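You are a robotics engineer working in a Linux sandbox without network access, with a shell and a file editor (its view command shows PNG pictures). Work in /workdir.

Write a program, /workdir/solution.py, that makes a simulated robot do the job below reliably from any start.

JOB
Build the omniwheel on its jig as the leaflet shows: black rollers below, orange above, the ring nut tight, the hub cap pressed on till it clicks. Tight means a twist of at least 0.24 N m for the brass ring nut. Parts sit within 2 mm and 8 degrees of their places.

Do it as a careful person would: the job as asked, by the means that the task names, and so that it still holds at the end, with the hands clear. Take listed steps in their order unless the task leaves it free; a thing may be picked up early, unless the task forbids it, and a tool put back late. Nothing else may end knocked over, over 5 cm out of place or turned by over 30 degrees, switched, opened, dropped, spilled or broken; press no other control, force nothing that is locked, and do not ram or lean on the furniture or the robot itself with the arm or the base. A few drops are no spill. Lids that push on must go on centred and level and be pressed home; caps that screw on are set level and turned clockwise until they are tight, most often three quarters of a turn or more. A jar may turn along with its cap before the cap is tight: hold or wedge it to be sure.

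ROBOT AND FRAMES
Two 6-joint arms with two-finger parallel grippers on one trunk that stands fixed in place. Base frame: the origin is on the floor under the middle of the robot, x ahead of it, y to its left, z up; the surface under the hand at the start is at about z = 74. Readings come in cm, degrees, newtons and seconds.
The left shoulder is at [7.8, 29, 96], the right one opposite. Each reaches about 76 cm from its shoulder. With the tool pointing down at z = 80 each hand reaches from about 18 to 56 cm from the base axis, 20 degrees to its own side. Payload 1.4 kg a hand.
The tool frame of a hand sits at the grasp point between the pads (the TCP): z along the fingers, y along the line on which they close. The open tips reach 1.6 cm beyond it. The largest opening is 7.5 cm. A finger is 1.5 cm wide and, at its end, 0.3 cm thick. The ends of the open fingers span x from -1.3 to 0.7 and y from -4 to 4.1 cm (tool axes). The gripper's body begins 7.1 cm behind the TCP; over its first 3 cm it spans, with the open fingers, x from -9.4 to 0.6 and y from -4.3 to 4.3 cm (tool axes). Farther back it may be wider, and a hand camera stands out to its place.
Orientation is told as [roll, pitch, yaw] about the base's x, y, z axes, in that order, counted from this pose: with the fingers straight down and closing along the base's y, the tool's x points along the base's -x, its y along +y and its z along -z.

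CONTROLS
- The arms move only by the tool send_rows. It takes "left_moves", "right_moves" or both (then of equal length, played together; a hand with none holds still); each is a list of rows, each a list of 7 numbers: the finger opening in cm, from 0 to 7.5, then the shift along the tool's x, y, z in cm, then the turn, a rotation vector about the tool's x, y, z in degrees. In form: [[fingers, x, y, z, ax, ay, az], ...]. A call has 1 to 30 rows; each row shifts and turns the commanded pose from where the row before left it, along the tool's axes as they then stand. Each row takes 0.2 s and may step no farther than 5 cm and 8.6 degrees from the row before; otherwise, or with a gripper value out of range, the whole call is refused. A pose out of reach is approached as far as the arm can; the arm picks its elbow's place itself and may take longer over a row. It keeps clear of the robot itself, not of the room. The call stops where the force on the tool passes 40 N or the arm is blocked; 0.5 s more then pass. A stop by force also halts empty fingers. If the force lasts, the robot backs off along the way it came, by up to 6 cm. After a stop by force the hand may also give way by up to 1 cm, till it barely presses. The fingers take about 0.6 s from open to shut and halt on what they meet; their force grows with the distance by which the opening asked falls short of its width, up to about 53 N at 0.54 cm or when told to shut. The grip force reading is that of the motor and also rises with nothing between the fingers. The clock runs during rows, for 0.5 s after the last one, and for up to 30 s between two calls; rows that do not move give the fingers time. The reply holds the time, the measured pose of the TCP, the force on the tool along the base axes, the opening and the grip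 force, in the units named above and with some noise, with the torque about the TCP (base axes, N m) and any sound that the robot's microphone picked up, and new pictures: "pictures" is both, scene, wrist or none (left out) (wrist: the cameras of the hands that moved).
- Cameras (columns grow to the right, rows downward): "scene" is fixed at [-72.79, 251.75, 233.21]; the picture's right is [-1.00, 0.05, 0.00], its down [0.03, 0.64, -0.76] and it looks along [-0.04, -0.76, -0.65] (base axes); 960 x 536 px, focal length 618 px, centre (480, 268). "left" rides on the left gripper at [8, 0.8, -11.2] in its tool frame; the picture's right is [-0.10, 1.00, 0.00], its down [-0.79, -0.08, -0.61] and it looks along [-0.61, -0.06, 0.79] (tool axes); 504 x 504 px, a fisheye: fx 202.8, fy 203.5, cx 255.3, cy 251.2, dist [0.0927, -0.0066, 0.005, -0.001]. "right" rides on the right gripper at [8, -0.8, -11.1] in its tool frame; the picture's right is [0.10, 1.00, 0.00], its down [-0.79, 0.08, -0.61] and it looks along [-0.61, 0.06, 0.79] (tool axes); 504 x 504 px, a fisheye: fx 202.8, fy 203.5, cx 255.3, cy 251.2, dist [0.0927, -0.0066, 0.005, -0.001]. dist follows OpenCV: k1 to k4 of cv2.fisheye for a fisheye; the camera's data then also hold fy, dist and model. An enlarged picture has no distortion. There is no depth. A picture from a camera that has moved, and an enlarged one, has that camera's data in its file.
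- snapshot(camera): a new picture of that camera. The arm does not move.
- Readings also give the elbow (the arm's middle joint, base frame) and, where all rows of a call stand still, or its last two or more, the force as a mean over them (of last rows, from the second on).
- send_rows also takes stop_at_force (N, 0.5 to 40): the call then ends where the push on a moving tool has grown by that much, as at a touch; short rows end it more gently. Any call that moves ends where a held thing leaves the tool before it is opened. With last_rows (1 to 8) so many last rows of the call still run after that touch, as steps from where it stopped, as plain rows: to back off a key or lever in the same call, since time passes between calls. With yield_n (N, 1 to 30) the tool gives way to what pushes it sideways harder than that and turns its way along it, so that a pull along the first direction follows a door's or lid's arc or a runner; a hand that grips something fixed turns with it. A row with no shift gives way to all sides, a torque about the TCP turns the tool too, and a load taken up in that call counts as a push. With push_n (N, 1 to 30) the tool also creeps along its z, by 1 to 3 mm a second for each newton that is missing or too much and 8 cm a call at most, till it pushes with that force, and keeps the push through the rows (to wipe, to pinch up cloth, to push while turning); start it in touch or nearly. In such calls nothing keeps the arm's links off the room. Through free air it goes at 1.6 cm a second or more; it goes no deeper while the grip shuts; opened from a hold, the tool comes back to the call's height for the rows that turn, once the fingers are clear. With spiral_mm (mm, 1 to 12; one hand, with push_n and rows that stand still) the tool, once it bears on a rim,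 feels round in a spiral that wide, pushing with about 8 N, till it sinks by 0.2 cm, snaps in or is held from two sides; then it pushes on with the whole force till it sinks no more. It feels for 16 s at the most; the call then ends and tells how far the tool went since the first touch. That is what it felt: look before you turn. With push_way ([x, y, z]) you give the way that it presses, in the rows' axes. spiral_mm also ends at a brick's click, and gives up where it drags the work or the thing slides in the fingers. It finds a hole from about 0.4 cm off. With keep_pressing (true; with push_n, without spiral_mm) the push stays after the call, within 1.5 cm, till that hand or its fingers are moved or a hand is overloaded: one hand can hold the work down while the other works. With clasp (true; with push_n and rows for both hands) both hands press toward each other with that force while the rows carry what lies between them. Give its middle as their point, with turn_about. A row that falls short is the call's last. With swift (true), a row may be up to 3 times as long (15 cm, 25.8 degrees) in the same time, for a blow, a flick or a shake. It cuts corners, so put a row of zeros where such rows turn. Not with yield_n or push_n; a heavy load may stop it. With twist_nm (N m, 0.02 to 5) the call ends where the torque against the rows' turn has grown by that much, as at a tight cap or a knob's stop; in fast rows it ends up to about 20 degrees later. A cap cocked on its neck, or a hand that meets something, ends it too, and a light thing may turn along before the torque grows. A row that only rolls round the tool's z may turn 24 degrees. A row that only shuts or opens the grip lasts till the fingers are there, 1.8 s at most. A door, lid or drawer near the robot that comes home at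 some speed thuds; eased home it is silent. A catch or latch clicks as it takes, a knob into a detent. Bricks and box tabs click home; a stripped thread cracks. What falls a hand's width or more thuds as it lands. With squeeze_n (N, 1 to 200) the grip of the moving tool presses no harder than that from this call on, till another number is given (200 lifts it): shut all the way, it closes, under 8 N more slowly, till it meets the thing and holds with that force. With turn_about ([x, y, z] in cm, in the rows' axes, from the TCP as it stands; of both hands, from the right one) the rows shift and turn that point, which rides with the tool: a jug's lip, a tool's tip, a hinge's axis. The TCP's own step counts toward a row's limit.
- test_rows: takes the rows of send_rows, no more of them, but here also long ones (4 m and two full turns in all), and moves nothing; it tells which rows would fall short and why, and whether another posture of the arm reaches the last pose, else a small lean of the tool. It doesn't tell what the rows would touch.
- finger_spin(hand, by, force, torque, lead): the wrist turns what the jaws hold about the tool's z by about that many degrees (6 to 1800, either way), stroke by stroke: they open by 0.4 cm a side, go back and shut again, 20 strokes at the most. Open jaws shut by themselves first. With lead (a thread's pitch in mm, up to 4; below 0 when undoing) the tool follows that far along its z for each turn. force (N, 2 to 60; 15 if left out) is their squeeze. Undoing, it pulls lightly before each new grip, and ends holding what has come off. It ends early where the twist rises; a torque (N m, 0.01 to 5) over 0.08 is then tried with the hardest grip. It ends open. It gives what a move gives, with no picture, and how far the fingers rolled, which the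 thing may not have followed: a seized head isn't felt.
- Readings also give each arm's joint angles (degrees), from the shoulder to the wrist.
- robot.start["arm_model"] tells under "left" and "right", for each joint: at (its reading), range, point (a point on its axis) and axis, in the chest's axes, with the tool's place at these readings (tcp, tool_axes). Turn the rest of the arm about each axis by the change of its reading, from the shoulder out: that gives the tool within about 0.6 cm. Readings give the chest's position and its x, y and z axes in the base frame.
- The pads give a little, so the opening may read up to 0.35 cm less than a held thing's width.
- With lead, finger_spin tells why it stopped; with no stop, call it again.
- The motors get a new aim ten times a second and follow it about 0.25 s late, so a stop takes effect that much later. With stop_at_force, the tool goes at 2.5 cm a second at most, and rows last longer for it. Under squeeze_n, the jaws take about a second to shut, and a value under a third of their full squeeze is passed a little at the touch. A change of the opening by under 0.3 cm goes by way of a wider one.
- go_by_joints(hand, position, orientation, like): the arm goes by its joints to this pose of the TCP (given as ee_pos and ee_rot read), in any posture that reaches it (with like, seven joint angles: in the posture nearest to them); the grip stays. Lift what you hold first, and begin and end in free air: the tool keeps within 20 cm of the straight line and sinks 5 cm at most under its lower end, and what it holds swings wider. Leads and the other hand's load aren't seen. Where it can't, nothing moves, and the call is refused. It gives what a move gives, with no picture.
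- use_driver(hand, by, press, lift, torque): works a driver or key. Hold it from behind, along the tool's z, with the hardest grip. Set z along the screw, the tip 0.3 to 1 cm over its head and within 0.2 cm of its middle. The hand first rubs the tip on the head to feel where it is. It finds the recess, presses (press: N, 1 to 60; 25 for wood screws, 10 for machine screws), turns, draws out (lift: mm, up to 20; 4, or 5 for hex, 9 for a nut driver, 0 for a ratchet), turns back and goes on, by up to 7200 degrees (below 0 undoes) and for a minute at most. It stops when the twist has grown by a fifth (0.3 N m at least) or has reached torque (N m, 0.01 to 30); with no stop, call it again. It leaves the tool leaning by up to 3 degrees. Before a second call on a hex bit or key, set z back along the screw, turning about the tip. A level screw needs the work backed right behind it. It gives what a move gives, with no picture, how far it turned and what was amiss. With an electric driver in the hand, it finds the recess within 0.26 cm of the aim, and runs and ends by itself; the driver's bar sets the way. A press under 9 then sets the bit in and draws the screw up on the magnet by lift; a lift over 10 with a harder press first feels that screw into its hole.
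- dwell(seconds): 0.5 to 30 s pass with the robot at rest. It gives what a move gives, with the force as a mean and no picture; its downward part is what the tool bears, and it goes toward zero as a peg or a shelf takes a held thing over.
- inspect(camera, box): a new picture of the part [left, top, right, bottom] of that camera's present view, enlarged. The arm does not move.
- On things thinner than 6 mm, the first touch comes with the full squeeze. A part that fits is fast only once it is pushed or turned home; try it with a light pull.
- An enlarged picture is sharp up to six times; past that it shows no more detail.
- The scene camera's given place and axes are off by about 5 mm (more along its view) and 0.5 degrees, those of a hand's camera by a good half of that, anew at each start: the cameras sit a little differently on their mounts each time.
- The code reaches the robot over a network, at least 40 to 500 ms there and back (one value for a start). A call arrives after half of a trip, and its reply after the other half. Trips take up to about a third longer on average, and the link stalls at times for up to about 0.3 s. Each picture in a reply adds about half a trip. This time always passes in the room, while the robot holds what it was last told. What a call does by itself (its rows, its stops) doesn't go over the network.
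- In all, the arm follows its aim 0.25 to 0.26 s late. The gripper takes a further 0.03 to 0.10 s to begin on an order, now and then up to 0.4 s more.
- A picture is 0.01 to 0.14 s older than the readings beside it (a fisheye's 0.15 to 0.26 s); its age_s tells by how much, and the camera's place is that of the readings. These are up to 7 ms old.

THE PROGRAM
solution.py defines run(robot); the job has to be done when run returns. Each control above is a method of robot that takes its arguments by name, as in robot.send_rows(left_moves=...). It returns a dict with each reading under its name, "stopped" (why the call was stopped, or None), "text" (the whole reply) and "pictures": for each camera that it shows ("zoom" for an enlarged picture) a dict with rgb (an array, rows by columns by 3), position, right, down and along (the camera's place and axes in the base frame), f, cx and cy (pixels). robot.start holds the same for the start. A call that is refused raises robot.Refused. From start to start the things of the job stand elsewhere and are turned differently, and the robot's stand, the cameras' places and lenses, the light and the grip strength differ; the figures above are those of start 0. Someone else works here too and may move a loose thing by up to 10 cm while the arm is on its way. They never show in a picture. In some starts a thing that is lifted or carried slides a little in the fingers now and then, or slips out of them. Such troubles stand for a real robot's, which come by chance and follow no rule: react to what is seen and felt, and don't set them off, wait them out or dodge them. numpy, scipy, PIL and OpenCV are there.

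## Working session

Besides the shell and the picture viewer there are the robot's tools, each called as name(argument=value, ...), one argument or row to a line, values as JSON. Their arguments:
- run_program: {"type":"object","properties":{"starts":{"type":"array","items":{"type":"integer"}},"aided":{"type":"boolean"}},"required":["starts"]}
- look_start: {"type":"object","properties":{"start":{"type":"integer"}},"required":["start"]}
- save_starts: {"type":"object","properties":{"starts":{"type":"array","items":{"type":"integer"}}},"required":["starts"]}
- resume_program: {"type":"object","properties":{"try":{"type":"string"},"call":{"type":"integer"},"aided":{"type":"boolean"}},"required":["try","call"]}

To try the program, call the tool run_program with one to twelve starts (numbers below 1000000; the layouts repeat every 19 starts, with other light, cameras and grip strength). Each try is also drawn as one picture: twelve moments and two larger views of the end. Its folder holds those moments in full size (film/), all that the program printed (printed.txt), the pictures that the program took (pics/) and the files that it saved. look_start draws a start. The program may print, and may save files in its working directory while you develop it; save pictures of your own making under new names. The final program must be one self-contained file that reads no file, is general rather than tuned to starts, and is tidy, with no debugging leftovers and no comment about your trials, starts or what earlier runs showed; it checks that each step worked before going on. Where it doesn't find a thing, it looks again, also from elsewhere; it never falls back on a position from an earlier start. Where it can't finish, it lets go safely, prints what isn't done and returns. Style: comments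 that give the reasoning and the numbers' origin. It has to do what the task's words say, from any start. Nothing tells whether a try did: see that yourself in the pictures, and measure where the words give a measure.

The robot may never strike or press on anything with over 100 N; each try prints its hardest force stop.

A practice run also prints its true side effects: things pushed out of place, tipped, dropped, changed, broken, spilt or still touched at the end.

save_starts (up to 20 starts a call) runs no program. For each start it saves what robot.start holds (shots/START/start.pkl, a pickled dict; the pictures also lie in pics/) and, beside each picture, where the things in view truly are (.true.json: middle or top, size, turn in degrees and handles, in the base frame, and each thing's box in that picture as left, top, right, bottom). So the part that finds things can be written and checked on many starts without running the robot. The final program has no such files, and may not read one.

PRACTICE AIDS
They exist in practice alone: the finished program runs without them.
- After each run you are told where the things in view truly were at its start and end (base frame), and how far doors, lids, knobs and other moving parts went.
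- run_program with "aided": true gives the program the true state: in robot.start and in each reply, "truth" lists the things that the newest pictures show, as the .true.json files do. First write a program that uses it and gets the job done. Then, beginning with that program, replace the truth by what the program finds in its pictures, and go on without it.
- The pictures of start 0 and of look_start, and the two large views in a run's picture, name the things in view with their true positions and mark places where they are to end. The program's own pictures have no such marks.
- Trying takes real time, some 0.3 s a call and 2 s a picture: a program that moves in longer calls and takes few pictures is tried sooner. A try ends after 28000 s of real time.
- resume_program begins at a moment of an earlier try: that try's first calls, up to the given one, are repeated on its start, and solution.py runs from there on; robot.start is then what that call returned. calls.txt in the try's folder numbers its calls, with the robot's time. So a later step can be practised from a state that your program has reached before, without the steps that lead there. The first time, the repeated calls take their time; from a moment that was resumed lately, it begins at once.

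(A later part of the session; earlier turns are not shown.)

```bash
cd /workdir && cat src/d_vision.py src/e_colours.py
```

```text
# ---------------------------------------------------------------- pictures

class Camera:
    """A picture's lens at a pose (x right, y down, z ahead). hand: the bodies of the hand that carries it."""

    def __init__(self, picture, pose, hand=()):
        self.pose, self.hand = pose, list(hand)
        self.focal = np.array([picture["f"], picture.get("fy", picture["f"])])
        self.centre = np.array([picture["cx"], picture["cy"]]) - 0.5
        self.fisheye = picture.get("dist")
        self.size = np.array(picture["rgb"].shape[1::-1])

    def _bent(self, angle):
        return angle * np.polyval(np.r_[self.fisheye[::-1], 1], angle ** 2)

    def pixels(self, points):
        local = apply(inv(self.pose), points)
        if self.fisheye is None:
            return self.centre + self.focal * local[..., :2] / np.maximum(local[..., 2:], 1e-3)
        angle = np.arctan2(norm(local[..., :2]), local[..., 2])
        return self.centre + self.focal * unit(local[..., :2]) * self._bent(np.minimum(angle, 1.6))[..., None]

    def rays(self, pixels):
        flat = (np.asarray(pixels, float) - self.centre) / self.focal
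        if self.fisheye is not None:
            angles = np.linspace(0, 1.5, 300)
            flat = unit(flat) * np.tan(np.interp(norm(flat), self._bent(angles), angles))[..., None]
        return unit(np.concatenate([flat, np.ones_like(flat[..., :1])], -1)) @ self.pose[:3, :3].T

    def on_plane(self, pixels, z):
        rays, eye = self.rays(pixels), self.pose[:3, 3]
        return eye + rays * (z - eye[2]) / np.minimum(rays[..., 2:], -1e-3)

    def shows(self, pixels, border=3):
        return ((pixels > border) & (pixels < self.size - 1 - border)).all(-1)

    def facing(self, centre, offsets):
        """Points at these offsets from the centre, in the plane that faces the camera."""
        sight = unit(centre - self.pose[:3, 3])
        across = unit(np.cross(sight, self.pose[:3, 1]))
        return centre + offsets @ [across, np.cross(sight, across)]

    def scale_at(self, point):
        """Pixels per cm."""
        return self.focal[0] / norm(point - self.pose[:3, 3])


class View(Camera):
    """A picture with its camera."""

    def __init__(self, picture, pose, hand=()):
        super().__init__(picture, pose, hand)
        self.rgb = picture["rgb"]
        self.smooth = cv2.GaussianBlur(self.rgb.astype(np.float32), (0, 0), 0.9)
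        # Slopes are scaled by the brightness round about, so that edges in the shade count too.
        gain = 1 / np.sqrt(cv2.GaussianBlur(self.smooth.mean(2), (0, 0), 6) + 10)[..., None]
        self.slope_x = cv2.Sobel(self.smooth, cv2.CV_32F, 1, 0) / 8 * gain
        self.slope_y = cv2.Sobel(self.smooth, cv2.CV_32F, 0, 1) / 8 * gain

    def move(self, motion):
        self.pose = motion @ self.pose
        self.hand = [(shape, motion @ pose) for shape, pose in self.hand]

    def edge_strength(self, pixels, normals):
        """Colour change along the normals, less part of that across them. pixels: n x m x 2."""
        grid = pixels.astype(np.float32)
        dx, dy = (cv2.remap(slope, grid, None, cv2.INTER_LINEAR) for slope in (self.slope_x, self.slope_y))
        nx, ny = normals[:, None, :1], normals[:, None, 1:]
        return norm(dx * nx + dy * ny), norm(dx * ny - dy * nx)


FAINT_EDGE = 0.22   # slope at which an edge counts by half; the cameras' grain gives about 0.08
SIGHT_STEPS = np.cumsum(np.linspace(0.08, 0.45, 44))


def edge_weight(along, across):
    square = np.maximum(along ** 2 - 3 * across ** 2, 0)
    return square / (along ** 2 + FAINT_EDGE ** 2)


def visible_edges(view, shape, pose, others=(), most=700):
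    """The shape's edges (in its own frame) that neither it nor the other bodies hide."""
    eye = view.pose[:3, 3]
    edges = shape.edges_from(apply(inv(pose), eye))
    edges = edges[view.shows(view.pixels(apply(pose, edges[:, :3])))]
    if len(edges) > most:
        edges = edges[np.linspace(0, len(edges) - 1, most).astype(int)]
    points = apply(pose, edges[:, :3])
    sight = points[:, None] + unit(eye - points)[:, None] * SIGHT_STEPS[:, None]
    return edges[(clearance(sight, [(shape, pose), *view.hand, *others]) > -0.025).all(1)]


def projected(view, edges, pose):
    """Pixels of the edge points and the edges' normals in the picture."""
    edges = moved_edges(pose, edges)
    pixels = view.pixels(edges[:, :3])
    return pixels, unit(view.pixels(edges[:, :3] + 0.01 * edges[:, 3:]) - pixels)[:, ::-1] * [1, -1]


def edge_candidates(view, pixels, normals, reach):
    """For each point, offsets along its normal and a weight that is above zero at edges only."""
    offsets = np.arange(-np.ceil(reach) - 1, np.ceil(reach) + 2)
    along, across = view.edge_strength(pixels[:, None] + normals[:, None] * offsets[:, None], normals)
    before, here, after = along[:, :-2], along[:, 1:-1], along[:, 2:]
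    peak = (here > before) & (here >= after)
    fraction = np.where(peak, (after - before) / np.maximum(2 * (2 * here - before - after), 1e-9), 0)
    return offsets[1:-1] + fraction, peak * edge_weight(here, across[:, 1:-1])


class Fit:
    """A fitted pose. support: the share of the visible edges that the picture bears out."""

    def __init__(self, pose, covariance, support=0.0):
        self.pose, self.covariance, self.support = pose, covariance, support


def edge_evidence(view, edges, pose, window):
    """The picture's edges near each model point, and how that point moves across them with the pose."""
    pixels, normals = projected(view, edges, pose)
    slopes = np.stack([((view.pixels(apply(nudged(pose, step), edges[:, :3])) - pixels) * normals).sum(1)
                       for step in 0.01 * np.eye(6)], 1) / 0.01
    return (*edge_candidates(view, pixels, normals, 3 * window), slopes)


def fit_pose(views, shape, pose, spread, others=(), reach=0.2):
    """Draws the shape's edges onto those of one or more pictures, from a pose that is within reach cm of them.

    spread: how far off that pose may be, as six standard deviations in the outer axes or as their
    covariance. Each model point weighs all picture edges near it, in a window that narrows from round to round.
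    """
    views = views if isinstance(views, list) else [views]
    expected, spread = pose, np.asarray(spread, float)
    covariance = spread if spread.ndim == 2 else np.diag(spread ** 2)
    prior = np.linalg.inv(covariance)
    widest = max(2.0, reach * views[0].scale_at(apply(pose, shape.middle)))
    for round_, window in enumerate(np.r_[np.geomspace(widest, 1.0, 7), 1.0]):
        if round_ % 3 == 0:
            in_sight = [(view, visible_edges(view, shape, pose, others)) for view in views]
            in_sight = [(view, edges) for view, edges in in_sight if len(edges) >= 12]
            if not in_sight:
                return Fit(pose, covariance)
        offsets, strengths, slopes = map(np.vstack, zip(*[edge_evidence(view, edges, pose, window) for view, edges in in_sight]))
        step, so_far = np.zeros(6), difference(expected, pose)
        for _ in range(5):
            nearness = strengths * np.exp(-0.5 * ((offsets - (slopes @ step)[:, None]) / window) ** 2)
            # Neighbouring points err alike, so all of them together count as some thirty measurements.
            weights = nearness / (nearness.sum(1, keepdims=True) + 0.2) / window ** 2 * 30 / max(len(slopes), 100)
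            information = slopes.T @ (slopes * weights.sum(1, keepdims=True))
            step = np.linalg.solve(information + prior, slopes.T @ (weights * offsets).sum(1) - prior @ so_far)
        pose = nudged(pose, step)
    return Fit(pose, np.linalg.inv(information + prior), nearness.max(1).mean())


def best_of(fits):
    return max(fits, key=lambda fit: fit.support)


def slide_search(view, shape, poses, reach, others=(), keep=3):
    """Slides the edges of each pose over the picture by up to reach cm; gives the best poses."""
    middle = apply(poses[0], shape.middle)
    scale = view.scale_at(middle)
    cell = max(2, round(0.1 * scale))
    span = int(reach * scale / cell) + 1
    maps = []
    for nx, ny in polar(1, np.arange(0, 180, 22.5)).astype(np.float32):
        along = norm(view.slope_x * nx + view.slope_y * ny)
        weight = edge_weight(along / 2, norm(view.slope_x * ny - view.slope_y * nx) / 2)
        small = cv2.resize(weight, None, fx=1 / cell, fy=1 / cell, interpolation=cv2.INTER_AREA)
        # Taking off the wider surroundings keeps clutter from attracting the model.
        maps.append(np.pad(cv2.GaussianBlur(small, (0, 0), 0.8) - 0.7 * cv2.GaussianBlur(small, (0, 0), 4), span + 1))
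    windows = np.lib.stride_tricks.sliding_window_view(np.array(maps), (2 * span + 1,) * 2, axis=(1, 2))
    found = []
    for pose in poses:
        edges = visible_edges(view, shape, pose, others, most=350)
        if len(edges) < 12:
            continue
        pixels, normals = projected(view, edges, pose)
        layer = np.round(np.degrees(np.arctan2(normals[:, 1], normals[:, 0])) / 22.5).astype(int) % 8
        column, row = ((pixels + 0.5) / cell).astype(int).T + 1
        score = windows[layer, row, column].mean(0)
        down, right = np.array(np.unravel_index(score.argmax(), score.shape)) - span
        middle = apply(pose, shape.middle)
        there = view.on_plane(view.pixels(middle) + cell * np.array([right, down]), middle[2])
        found.append((score.max(), shift(*(there - middle)) @ pose))
    return [pose for _, pose in sorted(found, key=lambda entry: -entry[0])[:keep]] or poses[:1]


def best_fit(view, shape, poses, spread, reach, others=()):
    """The best supported fit that is within reach cm of one of the poses."""
    starts = slide_search(view, shape, poses, reach, others)
    return best_of(fit_pose(view, shape, start, spread, others, 0.25) for start in starts)


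def own_pixels(view, shape, pose, others=()):
    """Rows and columns of a sample of the pixels that would show this body."""
    middle, eye = apply(pose, shape.middle), view.pose[:3, 3]
    plane = view.facing(middle, shape.radius * np.mgrid[-1:1:22j, -1:1:22j].reshape(2, -1).T)
    sight = plane[:, None] + unit(plane - eye)[:, None] * np.arange(-shape.radius - 8, shape.radius, 0.25)[:, None]
    inside = clearance(sight, [(shape, pose)]) < -0.05
    hidden = np.cumsum(clearance(sight, [*view.hand, *others]) < 0, axis=1) > 0
    pixels = view.pixels(plane[(inside & ~hidden).any(1)])
    return tuple(np.round(pixels[view.shows(pixels)]).astype(int).T[::-1])


# ---------------------------------------------------------------- colours, and the table seen from above

TABLE_TINT = np.array([0.76, 1.0, 0.88])    # the green mat's colour, where the white disc is neutral
GRID_STEP = 0.5
GRID_X, GRID_Y = np.arange(10, 92, GRID_STEP), np.arange(-62, 62, GRID_STEP)
GRID = np.stack(np.meshgrid(GRID_X, GRID_Y, [TABLE_Z], indexing="ij"), -1)[:, :, 0]
WITHIN_REACH = (np.hypot(GRID[..., 0] - 6, np.abs(GRID[..., 1]) - 30) < 79) & (np.abs(GRID[..., 1]) < 59)
LEVELS = np.arange(0.9, 10, 1.0)            # heights over the table at which the pictures are laid together


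def blurred(image, pixels):
    return cv2.GaussianBlur(image.astype(np.float32), (0, 0), pixels)


def mat_colour(view):
    """The mat's colour in a wide picture. It stands for the light and the camera's colour cast."""
    pixels = view.pixels(GRID[24:130:2, 36:-36:2]).reshape(-1, 2)
    column, row = pixels[view.shows(pixels)].astype(int).T
    colours = view.smooth[row, column]
    return np.median(colours[(colours[:, 1] > 1.08 * colours[:, 0]) & (colours[:, 1] > 50)], axis=0)


def colour_masks(view, mat):
    """Where the picture has each of the parts' colours. The limits lie halfway between their measured values."""
    hue, saturation, value = cv2.split(cv2.cvtColor(np.float32(view.smooth / mat * TABLE_TINT), cv2.COLOR_RGB2HSV))
    hue = wrapped(hue - 150) + 150
    green = (np.abs(hue - 150) < 22) & (saturation > 0.15) & (value > 0.4)
    light = (cv2.blur(value * green, (71, 71)) + 0.01) / (cv2.blur(np.float32(green), (71, 71)) + 0.01)
    value = value / light
    plain = ~green & (saturation < 0.3)
    vivid = saturation > 0.42
    white = plain & (value > 1.15) & (saturation < 0.07)
    return {"green": green,
            "plain": plain,
            "black": plain & (value < 0.58),
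            "dark": plain & (value < 0.85),
            "steel": plain & (value > 0.58),
            "grey": plain & (value > 0.58) & ~white,
            "white": white,
            "red": vivid & (hue < 10),
            "orange": vivid & (hue >= 10) & (hue < 32),
            "brass": vivid & (hue >= 32) & (hue < 70),
            "blue": vivid & (np.abs(hue - 219) < 20)}


def outlines_of(camera, bodies, brush=7):
    """A mask of the convex outlines of the bodies' solids, drawn with a brush so many pixels wide."""
    mask = np.zeros(camera.size[::-1], np.uint8)
    for shape, pose in bodies:
        for solid in shape.solids:
            pixels = camera.pixels(apply(pose @ solid.frame, solid.edges[:, :3]))
            if camera.shows(pixels).any():
                cv2.fillConvexPoly(mask, cv2.convexHull(np.int32(pixels)), 1)
    return cv2.dilate(mask, np.ones((brush, brush), np.uint8)) > 0


def open_sight(camera):
    """The part of a wide picture that is neither the hand itself nor the lens's rim."""
    mask = np.zeros(camera.size[::-1], np.uint8)
    cv2.circle(mask, tuple(int(v) for v in camera.size // 2), int(camera.size[0] * 0.478), 1, -1)
    return (mask > 0) & ~outlines_of(camera, camera.hand)


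def from_above(view, masks, height):
    """The masks as they fall on the plane at this height over the table."""
    pixels = np.float32(view.pixels(GRID + [0, 0, height]))
    return [cv2.remap(np.float32(mask), pixels, None, cv2.INTER_LINEAR) for mask in masks]


def ring_mean(image, inner, outer):
    """The mean over a ring round each place of a picture from above."""
    steps = np.arange(-int(outer / GRID_STEP), int(outer / GRID_STEP) + 1) * GRID_STEP
    radius = np.hypot(*np.meshgrid(steps, steps))
    ring = np.float32((radius >= inner) & (radius <= outer))
    return cv2.filter2D(image, -1, ring / ring.sum())


class Glance:
    """A wide picture, sorted into colours."""

    def __init__(self, view):
        self.view, self.mat, self.sight = view, mat_colour(view), open_sight(view)
        self.masks = colour_masks(view, self.mat)


def likely_places(glances, colour, look, floors=(0,), region=WITHIN_REACH, known=()):
    """Where a thing of this colour and look may stand, the likeliest first. The known bodies don't count.

    Laid together on a plane at the right height, the pictures agree on a patch of its colour.
    """
    masks = [(glance.view, glance.masks[colour], glance.sight & ~outlines_of(glance.view, known, 3)) for glance in glances]
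    scores = []
    for floor in floors:
        score = 1.0
        for height, inner, outer in look.spots:
            hits, seen = np.sum([from_above(view, [mask & sight, sight], floor + height) for view, mask, sight in masks], axis=0)
            share = hits / (seen + 0.5)
            score = np.minimum(score, ring_mean(share, 0, inner) - ring_mean(share, outer, outer + 1))
        scores.append(blurred(score, 0.7))
    score = np.max(scores, axis=0)
    size = 2 * round(0.75 * look.spots[0][2] / GRID_STEP) + 1
    top = (score == cv2.dilate(score, np.ones((size, size), np.uint8))) & (score > 0.15) & region
    places = GRID[top] + np.outer(np.array(floors)[np.argmax(scores, axis=0)[top]], [0, 0, 1])
    return places[np.argsort(-score[top])]
```

```bash
cd /workdir && cat src/f_arm.py; cat dev_head.py dev_run.py x7.py mk.sh ed.py lib.py
```

```text
# ---------------------------------------------------------------- the arms

# Joint ranges and link lengths are those of the robot's arm model. The elbow's range begins where it is straight,
# and that of the first joint ends where the arm would meet the trunk.
JOINT_RANGE = np.array([[-148, 70], [-88, 118], [13.8, 175], [-88, 88], [2, 178], [-118, 118]])
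UPPER_ARM, FOREARM, FOREARM_RISE, WRIST_LINK = 26.4, 24.5, 6.0, 7.4
FULL_SPAN = UPPER_ARM + np.hypot(FOREARM, FOREARM_RISE)
WRIST_TO_TOOL = ry(90) @ shift(4.4, 0, 16.63)
# Rough masses (link, kg, centre): they only have to tell how a joint's load changes with the posture.
LINK_MASSES = [(1, 1.3, [0, 0, 13]), (2, 0.9, [12, 0, 5]), (3, 0.45, [5, 0, 5]), (4, 0.35, [2, 0, 0]),
               (5, 0.7, [8, 0, -0.7])]
SOFTNESS = np.degrees(1 / np.array([80, 80, 80, 10, 10, 10]))    # degrees per N m, from the torque readings
FRICTION_LAG = np.array([0.2, 0.55, 0.25, 0.27, 0.33, 0.3])       # degrees by which a joint stops short of its aim
BASE_PLAY = 0.14    # the first joint carries no weight, so it trails its motor by this many degrees
# The arm's errors: base pose (6), joint offsets (6), give in degrees per N m (6), pose of the hand on the wrist (6).
# The usual values and their spread come from pictures of a fixed object taken in many postures.
USUAL_ERRORS = np.r_[0, 0, 0.35, 0, -0.95, 0,  0, 0.95, 0, 0, 0, 0,
                     0, 0.03, 0, 0.55, 1.1, 0,  0.05, 0, 0.05, -0.13, -0.38, 0]
ERROR_SPREAD = np.r_[3, 3, 0.25, 0.25, 0.25, 4,  0.01, 0.45, 0.35, 0.3, 3, 3,
                     0.01, 0.03, 0.05, 0.2, 0.3, 0.15,  0.06, 0.03, 0.06, 0.1, 0.1, 0.05]
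# Each degree of offset in the wrist's pitch comes with this shift of the whole arm, which takes most of it back.
TRIM = np.array([0.365, 0, -0.12])
PITCH_ERROR = 4 * np.r_[TRIM, np.eye(21)[6]]
ERROR_PRIOR = np.linalg.inv(np.diag(ERROR_SPREAD ** 2) + np.outer(PITCH_ERROR, PITCH_ERROR))


def link_frames(side, joints):
    """The frames after each joint, and the tool's. side: 1 left, -1 right."""
    frames = [shift(6, 30 * side, 96) @ rz(-side * joints[0])]
    for link in (shift(2) @ ry(joints[1]), shift(z=UPPER_ARM) @ ry(joints[2] - 90),
                 shift(FOREARM, 0, FOREARM_RISE) @ ry(joints[3]), shift(WRIST_LINK) @ rz(side * (joints[4] - 90)),
                 rx(-side * joints[5]), WRIST_TO_TOOL):
        frames.append(frames[-1] @ link)
    return np.array(frames)


def joint_axes(side, frames):
    return frames[range(6), :3, [2, 1, 1, 1, 2, 0]] * np.array([-side, 1, 1, 1, side, -side])[:, None]


def joint_loads(side, joints):
    frames = link_frames(side, joints)
    moments = np.zeros((6, 3))
    for link, mass, centre in LINK_MASSES:
        levers = apply(frames[link], centre) - frames[:link + 1, :3, 3]
        moments[:link + 1, :2] += 0.0981 * mass * levers[:, 1::-1] * [-1, 1]
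    return (moments * joint_axes(side, frames)).sum(1)


def least_slack(trim):
    """The elbow takes up the arm's trim r. With the span u short of full, that costs r^2 / 4u of reach,
    so stretching any further than this gains nothing."""
    return 0.6 * norm(trim) + 0.1


def solve_joints(side, tools, trim=None):
    """The inverse of link_frames for one or many tool poses. Out of reach, the arm comes out stretched."""
    wrist = tools @ inv(WRIST_TO_TOOL)
    x, y, z = np.moveaxis(wrist[..., :3, 3] - [6, 30 * side, 96], -1, 0)
    heading = np.arctan2(y, x)
    c, s = np.cos(heading)[..., None], np.sin(heading)[..., None]
    ahead, aside = c * wrist[..., 0, :] + s * wrist[..., 1, :], c * wrist[..., 1, :] - s * wrist[..., 0, :]
    dip = np.arctan2(-wrist[..., 2, 0], ahead[..., 0])
    swing, roll = np.arcsin(np.clip(aside[..., 0], -1, 1)), np.arctan2(-aside[..., 2], aside[..., 1])
    out, up = np.hypot(x, y) - 2 - WRIST_LINK * np.cos(dip), z + WRIST_LINK * np.sin(dip)
    span, forearm = np.hypot(out, up), np.hypot(FOREARM, FOREARM_RISE)
    if trim is not None:
        slack, along = FULL_SPAN - span, (out * np.cos(heading) * trim[0] + up * trim[2]) / span
        span = FULL_SPAN - np.maximum((slack + np.sqrt(np.maximum(slack ** 2 - along ** 2, 0))) / 2, least_slack(trim))

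    def corner(a, b, opposite):
        return np.arccos(np.clip((a ** 2 + b ** 2 - opposite ** 2) / (2 * a * b), -1, 1))

    shoulder = np.arctan2(out, up) - corner(span, UPPER_ARM, forearm)
    elbow = np.pi - corner(UPPER_ARM, forearm, span) + np.arctan2(FOREARM_RISE, FOREARM)
    return np.degrees(np.stack([-side * heading, shoulder, elbow, dip + np.pi / 2 - shoulder - elbow,
                                np.pi / 2 + side * swing, -side * roll], -1))


def camera_pose(picture):
    pose = shift(*picture["position"])
    pose[:3, :3] = Rotation.from_matrix(np.c_[picture["right"], picture["down"], picture["along"]]).as_matrix()
    return pose


class Arm:
    """One arm. Poses are true ones, as far as the arm has learnt its errors; joints are the motors' readings."""

    def __init__(self, robot, name):
        self.robot, self.name, self.side = robot, name, 1 if name == "left" else -1
        self.base = np.array([6, 30 * self.side, 96])
        self.errors, self.sightings = USUAL_ERRORS.copy(), []
        self.joints, self.play, self.opening, self.burden, self.mat = None, 0.0, WIDEST, 0.0, None
        self.read(robot.start)
        self.lens = robot.start["pictures"][name]
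        self.aim = self.told_pose       # the commanded pose, from which the next row counts
        self.adrift = False             # whether that pose is known only roughly
        self.told_mount = inv(self.told_pose) @ camera_pose(self.lens)
        self.mount = self.told_mount

    # ---- where the tool is

    def read(self, reply):
        # The joint angles give the finer orientation, the tool's reading the finer position.
        told = link_frames(self.side, np.delete(reply[self.name + "_joint angles"], 2))[-1]
        told[:3, 3] = reply[self.name + "_ee_pos"]
        self.pass_through(solve_joints(self.side, told))
        self.gap = reply[self.name + "_finger_gap"]
        self.force = np.array(reply[self.name + "_wrist_force"])
        self.torque = np.array(reply[self.name + "_ft_torque"])
        return reply

    def pass_through(self, joints):
        if self.joints is not None:
            self.play = np.clip(self.play + self.joints[0] - joints[0], -BASE_PLAY, BASE_PLAY)
        self.joints = joints

    def _ends(self):
        base = shift(*self.base)
        return nudged(base, self.errors[:6]) @ inv(base), nudged(np.eye(4), self.errors[18:])

    def _bend(self, loads):
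        return self.errors[6:12] + self.errors[12:18] * loads

    @property
    def trim(self):
        return USUAL_ERRORS[:3] + TRIM * self.errors[9]

    def _stretch(self, frames):
        """The direction from shoulder to wrist, the trim along it, and how far the span is short of full."""
        span = frames[3, :3, 3] - frames[1, :3, 3]
        return unit(span), self.trim @ unit(span), max(FULL_SPAN - norm(span), 0.8 * least_slack(self.trim))

    def true_frames(self, joints, play=0.0):
        base, hand = self._ends()
        bend = self._bend(joint_loads(self.side, joints)) + [play, 0, 0, 0, 0, 0]
        frames = base @ link_frames(self.side, joints + bend)
        direction, along, slack = self._stretch(frames)
        frames[3:, :3, 3] -= direction * along ** 2 / (4 * slack)
        frames[-1] = frames[-1] @ hand
        return frames

    @property
    def told_pose(self):
        return link_frames(self.side, self.joints)[-1]

    @property
    def pose(self):
        return self.true_frames(self.joints, self.play)[-1]

    def joints_for(self, tools):
        """The joint readings at which the tool has this pose. Many poses share one estimate of the give."""
        base, hand = self._ends()
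        bent = solve_joints(self.side, inv(base) @ tools @ inv(hand), self.trim)
        joints = bent - self._bend(np.array([0, 10, 5.5, 0.8, 0, 0]))
        return bent - self._bend(joint_loads(self.side, joints)) if joints.ndim == 1 else joints

    def room(self, joints):
        """Degrees from each joint to the nearer end of its range."""
        low = JOINT_RANGE[:, 0] + np.eye(6)[2] * (2 * np.degrees(np.arccos(1 - least_slack(self.trim) / FULL_SPAN)) + 1)
        return np.minimum(joints - low, JOINT_RANGE[:, 1] - joints)

    def learn(self, seen, true, weights=np.ones(6)):
        """Refits the errors, given that what this arm sees at one pose truly has the other."""
        others = [s for s in self.sightings if np.abs(s[0] - self.joints).max() > 5 or (s[-1] != weights).any()]
        self.sightings = others + [(self.joints, self.play, inv(self.pose) @ seen, true, weights)]
        for _ in range(4 if len(self.sightings) < 10 else 1):
            matrix, vector = ERROR_PRIOR, ERROR_PRIOR @ (USUAL_ERRORS - self.errors)
            for joints, play, in_tool, goal, weight in self.sightings:
                frames = self.true_frames(joints, play)
                there, tool_axes = frames[-1] @ in_tool, frames[-1, :3, :3].T

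                def turns(axes, pivots):
                    return np.c_[np.radians(np.cross(axes, there[:3, 3] - pivots)), axes]

                by_joint = turns(joint_axes(self.side, frames), frames[:6, :3, 3])
                slopes = np.vstack([np.eye(3, 6), turns(np.eye(3), self.base), by_joint,
                                    by_joint * joint_loads(self.side, joints)[:, None],
                                    tool_axes @ np.eye(3, 6), turns(tool_axes, frames[-1, :3, 3])])
                # What the model leaves unexplained is about 0.7 mm and 0.2 degrees; far more counts for less.
                miss, scale = difference(there, goal), weight / np.repeat([0.07, 0.2], 3)
                scale = scale ** 2 / np.sqrt(1 + (norm(miss * scale) / 5) ** 2)
                matrix, vector = matrix + slopes * scale @ slopes.T, vector + slopes * scale @ miss
            self.errors = self.errors + np.linalg.solve(matrix, vector)

    # ---- pictures

    def _view(self, picture):
        self.pass_through(solve_joints(self.side, camera_pose(picture) @ inv(self.told_mount)))
        tool = self.pose
        return View(picture, tool @ self.mount, hand_bodies(tool, self.gap))

    def glance(self):
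        glance = Glance(self._view(self.robot.snapshot(camera=self.name)["pictures"][self.name]))
        self.mat = glance.mat
        return glance

    @property
    def camera(self):
        tool = self.pose
        return Camera(self.lens, tool @ self.mount, hand_bodies(tool, self.gap))

    def sees(self, centre, radius, within, clear=0.9):
        """Whether this ball is near enough, this much clear of the hand, and seen from well above."""
        camera = self.camera
        pixels = camera.pixels(camera.facing(centre, np.r_[circle(radius), circle(radius / 3)]))
        sight = centre - camera.pose[:3, 3]
        if norm(sight) > within or unit(sight)[2] > -0.6 or not camera.shows(pixels).all():
            return False
        return open_sight(camera)[tuple(pixels.astype(int).T[::-1])].mean() > clear

    def zoom(self, *balls):
        """An enlarged picture of these balls, each a centre and a radius."""
        camera = self.camera
        pixels = camera.pixels(np.vstack([camera.facing(centre, circle(radius)) for centre, radius in balls]))
        half = np.clip(np.ptp(pixels, axis=0).max() / 2, camera.size[0] / 12, 150)     # sharp up to six times
        middle = np.clip((pixels.min(0) + pixels.max(0)) / 2, half, camera.size - half)
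        box = [int(v) for v in (*(middle - half), *(middle + half))]
        return self._view(self.robot.inspect(camera=self.name, box=box)["pictures"]["zoom"])

    def find_mount(self):
        """The camera sits a little off its told place; the open fingers in its picture tell how."""
        picture = self.robot.inspect(camera=self.name, box=[140, 140, 370, 370])["pictures"]["zoom"]
        view = View(picture, self.told_mount, [(PALM, np.eye(4))])
        fit = best_of(fit_pose(view, OPEN_FINGERS, np.eye(4), [0.5] * 6, reach=reach) for reach in (0.25, 0.5, 0.9))
        if fit.support > 0.55:
            self.mount = inv(fit.pose) @ self.told_mount
        return fit.support > 0.55

    # ---- moves

    def send(self, aims, **options):
        """Plays a row for each of these aims. Rows count to two decimals, so the aim is kept track of in the same way."""
        rows = []
        for aim in aims:
            step = np.round(difference(np.eye(4), inv(self.aim) @ aim), 2)
            self.aim = self.aim @ nudged(np.eye(4), step)
            rows.append([round(float(self.opening), 2), *step.tolist()])
        fell_short = False
        for first in range(0, len(rows), 30):
            reply = self.read(self.robot.send_rows(**{self.name + "_moves": rows[first:first + 30]}, **options))
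            fell_short |= "out of reach" in reply["text"]
            if reply["stopped"]:
                break
        if reply["stopped"] or fell_short:
            self.aim, self.adrift = self.told_pose, True
        return reply

    def anchor(self):
        """A stop sets the aims of both arms to about where they are. An absolute move on the spot makes it known exactly."""
        pose = self.told_pose
        angles = Rotation.from_matrix((pose @ DOWN)[:3, :3]).as_euler("xyz", degrees=True)
        with suppress(self.robot.Refused):
            reply = self.read(self.robot.go_by_joints(hand=self.name, position=pose[:3, 3].tolist(), orientation=angles.tolist(),
                                                      like=np.insert(self.joints, 2, 0).tolist()))
            self.aim, self.adrift = pose, bool(reply["stopped"])

    def _steps_along(self, postures):
        tools = [link_frames(self.side, joints)[-1] for joints in postures]
        return np.array([difference(np.eye(4), inv(a) @ b) for a, b in zip(tools, tools[1:])])

    def _paced(self, path, stride, swing):
        """Postures along the path, one for each row."""
        fine = np.vstack([path[:1]] + [np.linspace(a, b, int(np.abs(b - a).max() / 3) + 2)[1:] for a, b in zip(path, path[1:])])
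        steps = self._steps_along(fine)
        # The angle by which the elbow takes up the trim changes by 1 degree a row at most, however fast the arm goes.
        stretches = [self._stretch(link_frames(self.side, joints)) for joints in fine]
        taken_up = np.degrees([along * np.sqrt(2 / (FULL_SPAN * slack)) for _, along, slack in stretches])
        effort = np.r_[0, np.cumsum(np.max([norm(steps[:, :3]) / stride, norm(steps[:, 3:]) / swing, np.abs(np.diff(taken_up)) / 0.9,
                                            np.abs(np.diff(fine, axis=0)).max(1) / 12], axis=0))]
        marks = np.linspace(0, effort[-1], int(effort[-1]) + 2)
        return np.stack([np.interp(marks, effort, column) for column in fine.T], 1)

    def strain(self, joints, lift):
        """How far beyond these joints the aim has to lie for the tool to push up by so many newtons."""
        frames = link_frames(self.side, joints)
        levers = np.cross(joint_axes(self.side, frames), apply(frames[-1], [0, 0, 1]) - frames[:6, :3, 3])[:, 2] / 100
        return (SOFTNESS + self.errors[12:18]) * levers * lift

    def follow(self, *legs, stride=3.5, swing=8.2, press=0.0, lead=0.0, **options):
        """Goes through each leg's joint readings in rows of at most stride cm and swing degrees, with a row of rest
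        between the legs. press: the downward force. lead: how far the aim runs ahead of the joints, till the last row."""
        postures = [solve_joints(self.side, self.aim)]
        for leg in legs:
            leg = [joints + lead + self.strain(joints, self.burden - press) for joints in leg]
            postures += list(self._paced(np.r_[postures[-1:], np.clip(leg, *JOINT_RANGE.T)], stride, swing))
        if np.any(lead):
            postures += [postures[-1], postures[-1] - lead]
        for joints in postures:
            if abs(joints[0] - postures[-1][0]) > 4 * BASE_PLAY:
                self.pass_through(joints)
        return self.send([link_frames(self.side, joints)[-1] for joints in postures[2:]], **options)

    def line(self, start, goal):
        """Joint readings along the straight way between two poses."""
        way = difference(start, goal)
        count = int(max(norm(way[:3]) / 0.8, norm(way[3:]) / 4)) + 1
        return [self.joints_for(nudged(start, way * (k + 1) / count)) for k in range(count)]

    def glide(self, goal, stride=0.6, **options):
        """A short straight move, with the aim ahead of each joint by as much as friction holds it back."""
        path = np.array(self.line(self.pose, goal))
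        # The first motor has to cross its play to move the arm; once the arm is there, it rests in the middle of it.
        path[:, 0] += 0.8 * np.clip(3 * (path[-1, 0] - self.joints[0] - self.play), -BASE_PLAY, BASE_PLAY)
        return self.follow(path, stride=stride, lead=FRICTION_LAG * np.tanh((path[-1] - self.joints) / 0.22), **options)

    def settle(self, goal, tolerance=0.07, stride=0.6):
        """Brings the tool to a pose in free air and tells how far off it ends. Each move scatters by about 1 mm, so it may take a few."""
        for _ in range(7):
            miss = difference(goal, self.pose)
            if norm(miss[:2]) < tolerance and abs(miss[2]) < 0.14 and norm(miss[3:]) < 0.8:
                break
            self.glide(goal, stride)
        return norm(difference(goal, self.pose)[:3])

    def set_fingers(self, opening, **options):
        self.opening = min(opening, WIDEST)
        return self.send([self.aim] * 2, **options)


# ================================================================ development only
import pickle, time, traceback, sys, os
np.set_printoptions(precision=2, suppress=True, linewidth=200)
LOG = []; BUDGET = 1400
NOTES = open('notes.txt', 'w') if os.getcwd() != '/workdir' else sys.stdout
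SPY = None
class Spy:
    def __init__(s, robot):
        global SPY
        s.r = robot; s.start = robot.start; s.Refused = robot.Refused; s.n = 0; s.clock = 0; s.wait = 0; SPY = s; s.t0 = time.time(); s.pic = 0
    def __getattr__(s, name):
        def call(**kw):
            if s.n >= BUDGET: raise RuntimeError('call budget used up')
            t = time.time(); r = getattr(s.r, name)(**kw); s.wait += time.time() - t; s.n += 1; s.clock = r.get('clock', s.clock)
            LOG.append(('call', s.n, name, kw, {k: v for k, v in r.items() if k != 'pictures'}))
            if r.get('stopped'): note('   STOPPED', r['stopped'])
            if 'out of reach' in r['text']: note('!short')
            for k in r:
                if 'sound' in k or 'hear' in k: note('   SOUND', k, r[k])
            return r
        return call
def note(*a):
    print('[%d %.0f]' % (SPY.n, SPY.clock) if SPY else '', *[round(float(x), 2) if isinstance(x, (float, np.floating)) else x for x in a], file=NOTES, flush=True)
def dump():
    pickle.dump(LOG, open('log.pkl', 'wb'))
def _named(): return {k: v for k, v in globals().items() if isinstance(v, (Kind, Shape))}
def save_obj(obj, name):
    ids = {id(v): k for k, v in _named().items()}
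    class P(pickle.Pickler):
        def persistent_id(s, o):
            if isinstance(o, Spy): return 'SPY'
            if isinstance(o, type) and globals().get(o.__name__) is o: return o.__name__
            return ids.get(id(o))
    with open(name, 'wb') as f: P(f).dump(obj)
def load_obj(name):
    class U(pickle.Unpickler):
        def persistent_load(s, k): return globals()[k]
    return U(open(name, 'rb')).load()
def _view_state(v):
    d = {k: x for k, x in v.__dict__.items() if k not in ('smooth', 'slope_x', 'slope_y')}; d['rgb'] = cv2.imencode('.png', v.rgb)[1]; return d
def _view_restore(v, d):
    View.__init__(v, dict(rgb=cv2.imdecode(d['rgb'], 1), f=d['focal'][0], fy=d['focal'][1], cx=d['centre'][0] + .5, cy=d['centre'][1] + .5, dist=d['fisheye']), d['pose'], d['hand'])
View.__getstate__ = _view_state; View.__setstate__ = _view_restore
def _arm_state(a):
    d = dict(a.__dict__); d['lens'] = {k: v for k, v in a.lens.items() if k != 'rgb'}; return d
def _arm_restore(a, d): a.__dict__.update(d); a.lens['rgb'] = np.zeros((504, 504, 3), np.uint8)
Arm.__getstate__ = _arm_state; Arm.__setstate__ = _arm_restore
def drawn(view, items, others=(), text=''):
    im = view.rgb.copy()
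    for k, (sh, T) in enumerate(items):
        e = visible_edges(view, sh, T, [b for j, b in enumerate(items) if j != k] + list(others), most=900)
        for u in view.pixels(apply(T, e[:, :3])): cv2.circle(im, (int(u[0] * 16), int(u[1] * 16)), 10, [(255, 255, 0), (255, 0, 255), (0, 255, 255), (255, 0, 0)][k % 4], -1, cv2.LINE_AA, 4)
    im = np.ascontiguousarray(im[::-1, ::-1]); cv2.putText(im, text, (5, 30), 0, 0.55, (255, 255, 255), 1, cv2.LINE_AA); return im
def shot(tag, view, items, others=(), text=''):
    cv2.imwrite('o%03d_%s.jpg' % (view.n, tag.replace(' ', '_')), drawn(view, items, others, text)[..., ::-1])
FITS = []
_fit_pose = fit_pose
def fit_pose(*a, **k):
    f = _fit_pose(*a, **k); FITS.append(f); del FITS[:-20]; return f
def wrap(cls, name):
    def deco(fn):
        old = getattr(cls, name); setattr(cls, name, lambda *a, **k: fn(old, *a, **k))
    return deco
@wrap(Arm, 'learn')
def _(old, arm, seen, true, *a):
    before = arm.pose; old(arm, seen, true, *a)
    note('  learn', arm.name, len(arm.sightings), 'miss', difference(true, seen), 'left', difference(true, arm.pose @ inv(before) @ seen), 'd4', arm.errors[9])
@wrap(Arm, 'find_mount')
def _(old, arm):
    r = old(arm); note('mount', arm.name, r, max(f.support for f in FITS[-3:]), difference(arm.told_mount, arm.mount)); return r
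@wrap(Cell, 'measure')
def _(old, c, view, kind, place, others):
    b = old(c, view, kind, place, others)
    note(' measure', kind.name, c.working.name, place, b.pose[:3, 3], 'tilt', tilt_of(b.pose), 'sup', b.support, 'col', coloured(c.working, [view], kind, b.pose, others))
    if SPY:
        shot('measure', view, [(kind.shape, b.pose)], others, '%s %.2f' % (kind.name, b.support))
        save_obj((c.working.mat, view, kind, 0, place, others, b), 'm%03d.pkl' % SPY.n)
    return b
@wrap(Cell, 'refine')
def _(old, c, arm, view, thing):
    was = thing.pose; cov = thing.covariance; del FITS[:]; r = old(c, arm, view, thing); s = max(f.support for f in FITS)
    note(' refine', thing.kind.name, arm.name, r, 'sup', s, 'moved', difference(was, thing.pose), 'at', thing.pose[:3, 3])
    if SPY:
        shot('refine', view, [thing.body], c.bodies(thing), '%s %.2f %s' % (thing.kind.name, s, r))
        save_obj((arm.mat, view, thing.kind, was, cov, c.bodies(thing), thing.pose), 'r%03d.pkl' % SPY.n)
    return r
@wrap(Cell, 'carve_clutter')
def _(old, c, glances):
    old(c, glances)
    if SPY: save_obj([g.view for g in glances], 'glances%03d.pkl' % SPY.n)
def lean_of(T): return 'p%.0f/r%.0f' % (np.degrees(np.arcsin(-T[2, 0])), np.degrees(np.arcsin(T[2, 1])))
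_make_plan = make_plan
def make_plan(c, thing, target, *a, **k):
    t = time.time(); r = _make_plan(c, thing, target, *a, **k); p, q = r or (None, None)
    if SPY:
        note('PLAN', thing.kind.name, thing.pose[:3, 3], *(['NONE'] if not p else [p.arm.name, 'w', p.grip.width, 'open', p.opening, 'drop', q.drop, lean_of(p.tool), lean_of(q.tool), 'seat', q.seat, target.seats[q.seat][:3, 3] - c.things[0].pose[:3, 3]]), '%.1fs' % (time.time() - t))
        save_obj((c, thing, target), 'plan%03d.pkl' % SPY.n)
    return r
@wrap(Arm, 'glide')
def _(old, arm, goal, *a, **k):
    d = difference(arm.pose, goal); q0 = arm.joints; r = old(arm, goal, *a, **k); e = difference(goal, arm.pose)
    LOG.append(('glide', SPY.n if SPY else 0, arm.side, q0, arm.joints_for(goal), arm.joints, arm.burden, d, e, k))
    note('    glide', d[:3], 'err', e[:3], 'rot', norm(e[3:]), 'F', arm.force, 'Tz', arm.torque[2]); return r
@wrap(Assembler, 'height_in_seat')
def _(old, c, arm, seat):
    r = old(c, arm, seat); note('  HEIGHT', r); return r
@wrap(Assembler, 'line_up')
def _(old, c, arm, seat, **k):
    r = old(c, arm, seat, **k)
    if r is None: note('!lineup none')
    else:
        S = c.seats_of(c.held.kind)[seat]; d = difference(r[0] @ c.in_hand, arm.pose @ c.in_hand)
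        note('  LINE at', d[:3] @ S[:3, :3], d[3:] @ S[:3, :3], 'drop', r[1])
    return r
@wrap(Assembler, 'lower')
def _(old, c, arm, goal, drop):
    n = SPY.n; r = old(c, arm, goal, drop); note('  lowered', r, arm.pose[2, 3] - goal[2, 3], 'wiggles', SPY.n - n - sum(l[0] == 'glide' and l[1] > n for l in LOG)); return r
@wrap(Assembler, 'sits')
def _(old, c, arm, views, part):
    r = old(c, arm, views, part); b = best_of(FITS[-3:])
    note('  sits' if r else '!doubt', part.kind.name, part.seat, FITS[-4].support, b.support, difference(np.eye(4), inv(part.pose) @ b.pose))
    if not r and SPY: save_obj((c, arm, views, part), 'sits%03d.pkl' % SPY.n)
    return r
@wrap(Assembler, 'work_on')
def _(old, c, kind):
    save_obj(c, 'state%03d.pkl' % SPY.n)
    try: old(c, kind)
    except Slipped: note('!SLIPPED', c.working.pose[:3, 3], c.working.gap); raise
    finally: dump()
    save_obj(c, 'state%03d.pkl' % SPY.n)
@wrap(Arm, 'set_fingers')
def _(old, arm, opening, **k):
    r = old(arm, opening, **k); note('   fingers', opening, '->', arm.gap, r[arm.name + '_gripper_force']); return r
@wrap(Assembler, 'pick_up')
def _(old, c, thing, pick):
    r = old(c, thing, pick)
    if not r: note('!nopick')
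    return r
@wrap(Assembler, 'survey')
def _(old, c):
    old(c); note('!survey lacks', *[k.name for k in SEARCH_ORDER if len(c.every(k)) < k.count])
@wrap(Assembler, 'sight_held')
def _(old, c, view, tool):
    was = c.in_hand; del FITS[:]; r = old(c, view, tool); note('  held', r, 'sup', max(f.support for f in FITS), 'off', difference(was, c.in_hand), 'gap', c.working.gap)
    if SPY: shot('work', view, [t.body for t in [c.jig] + c.wheel()] + [(c.held.kind.shape, tool @ c.in_hand)])
    return r
@wrap(Assembler, 'sight_work')
def _(old, c, view, doubtful=None):
    if SPY: save_obj((c, view, doubtful), 'h%03d_%d.pkl' % (SPY.n, view.n) if view.n != SPY.n else 'h%03d.pkl' % SPY.n)
    del FITS[:]; r = old(c, view, doubtful); P = raised(c.jig.pose, 4)
    note('  work', r is not None, 'sup', np.array([f.support for f in FITS]), 'off', r is not None and difference(P, r @ P))
    if SPY: shot('work', view, [t.body for t in [c.jig] + c.wheel()])
    return r
@wrap(View, '__init__')
def _(old, v, *a):
    old(v, *a); v.n = SPY.n if SPY else 0
@wrap(Assembler, 'insert')
def _(old, c, arm, place):
    if SPY: save_obj((c, arm, place), 'inst%03d.pkl' % SPY.n)
    r = old(c, arm, place)
    if not r: note('!NOT INSERTED')
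    return r
@wrap(Assembler, 'finish_off')
def _(old, c, thing, seat):
    if SPY: save_obj((c, thing, seat), 'fin%03d.pkl' % SPY.n)
    old(c, thing, seat); note('INSTALLED' if thing.seat is not None else 'NOT SEATED', thing.kind.name)
@wrap(Assembler, 'sight_nut')
def _(old, c, arm, nut):
    r = old(c, arm, nut); note('NUT', r[1], best_of(FITS[-2:]).support, tilt_of(nut.pose)); return r
@wrap(Arm, 'follow')
def _(old, arm, *legs, **k):
    r = old(arm, *legs, **k)
    if k.get('press'): note('    push', k['press'], 'F', arm.force, 'T', arm.torque, 'yaw', yaw_of(arm.pose @ rz(90)), 'lag', difference(arm.aim, arm.told_pose), 'z', arm.pose[2, 3], 'gap', arm.gap)
    return r
_widest_stroke = widest_stroke
def widest_stroke(c, nut):
    r = _widest_stroke(c, nut); note('!stroke', r[0].name, 180 - tilt_of(r[1].tool), r[2] - r[3]); return r
_reach_over = reach_over
def reach_over(c, thing):
    r = _reach_over(c, thing); note('REACH', thing.kind.name, thing.middle, 'axis', wrapped(yaw_of(thing.pose) - heading_to(c.nearer_arm(thing.middle), thing.middle), 180), r and (r[0].name, 180 - tilt_of(r[1]), r[2])); return r
def resumed(robot, path):
    o = load_obj('/workdir/runs/' + path); c = o[0] if isinstance(o, tuple) else o
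    c.__class__ = Assembler; robot.n = int(''.join(filter(str.isdigit, path.split('/')[-1])))
    return o
def run(robot):
    global NOTES
    NOTES = open('notes.txt', 'w')
    robot = Spy(robot)
    try: main(robot)
    except Exception: print(traceback.format_exc()[-250:]); traceback.print_exc(file=NOTES)
    note('END real %.0f wait %.0f' % (time.time() - robot.t0, robot.wait))
    dump()
def main(robot):
    do_job(Assembler(robot), robot)
#!/bin/sh
cd /workdir && cat src/[a-y]_*.py dev_head.py dev_run.py "$@" > solution.py && python -c "import solution"
def sub(f,a,b,n=1):
    f='/workdir/src/'+f if '/' not in f else f
    s=open(f).read(); assert a in s,(f,a); open(f,'w').write(s.replace(a,b) if n==0 else s.replace(a,b,n))
def between(f,a,b,new):
    f='/workdir/src/'+f if '/' not in f else f
    s=open(f).read(); i=s.index(a); j=s.index(b,i+1) if b else len(s); open(f,'w').write(s[:i]+new+s[j:])
import glob, glob as _g, pickle, time, sys, os, json, re
for _f in sorted(_g.glob('/workdir/src/[a-y]_*.py'))+['/workdir/dev_head.py']: exec(compile(open(_f).read(),_f,'exec'))
from mont import mont
np.set_printoptions(precision=2,suppress=True,linewidth=220)
class R0: start=pickle.load(open('/workdir/shots/0/start.pkl','rb'))
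def truth(layout):
    out={}
    for f in _g.glob('/workdir/shots/%d/pics/*.true.json'%layout):
        j=json.load(open(f)); j=j if isinstance(j,list) else next(v for v in j.values() if isinstance(v,list))
        for t in j:
            if 'centre' in t: out[(t['name'],tuple(np.round(t['centre'],1)))]=t.get('yaw',0)
    for f in _g.glob('/workdir/runs/007_start%d/out.pkl'%(layout+19)):
        for c in pickle.load(open(f,'rb')):
            for t in c['truth']: out[(t['name'],tuple(np.round(t['centre'],1)))]=t.get('yaw',0)
    res=[]
    for (n,c),y in out.items():
        if not any(n==m and norm(np.array(c)-d)<.5 for m,d,_ in res): res.append((n,np.array(c),y))
    return res
```

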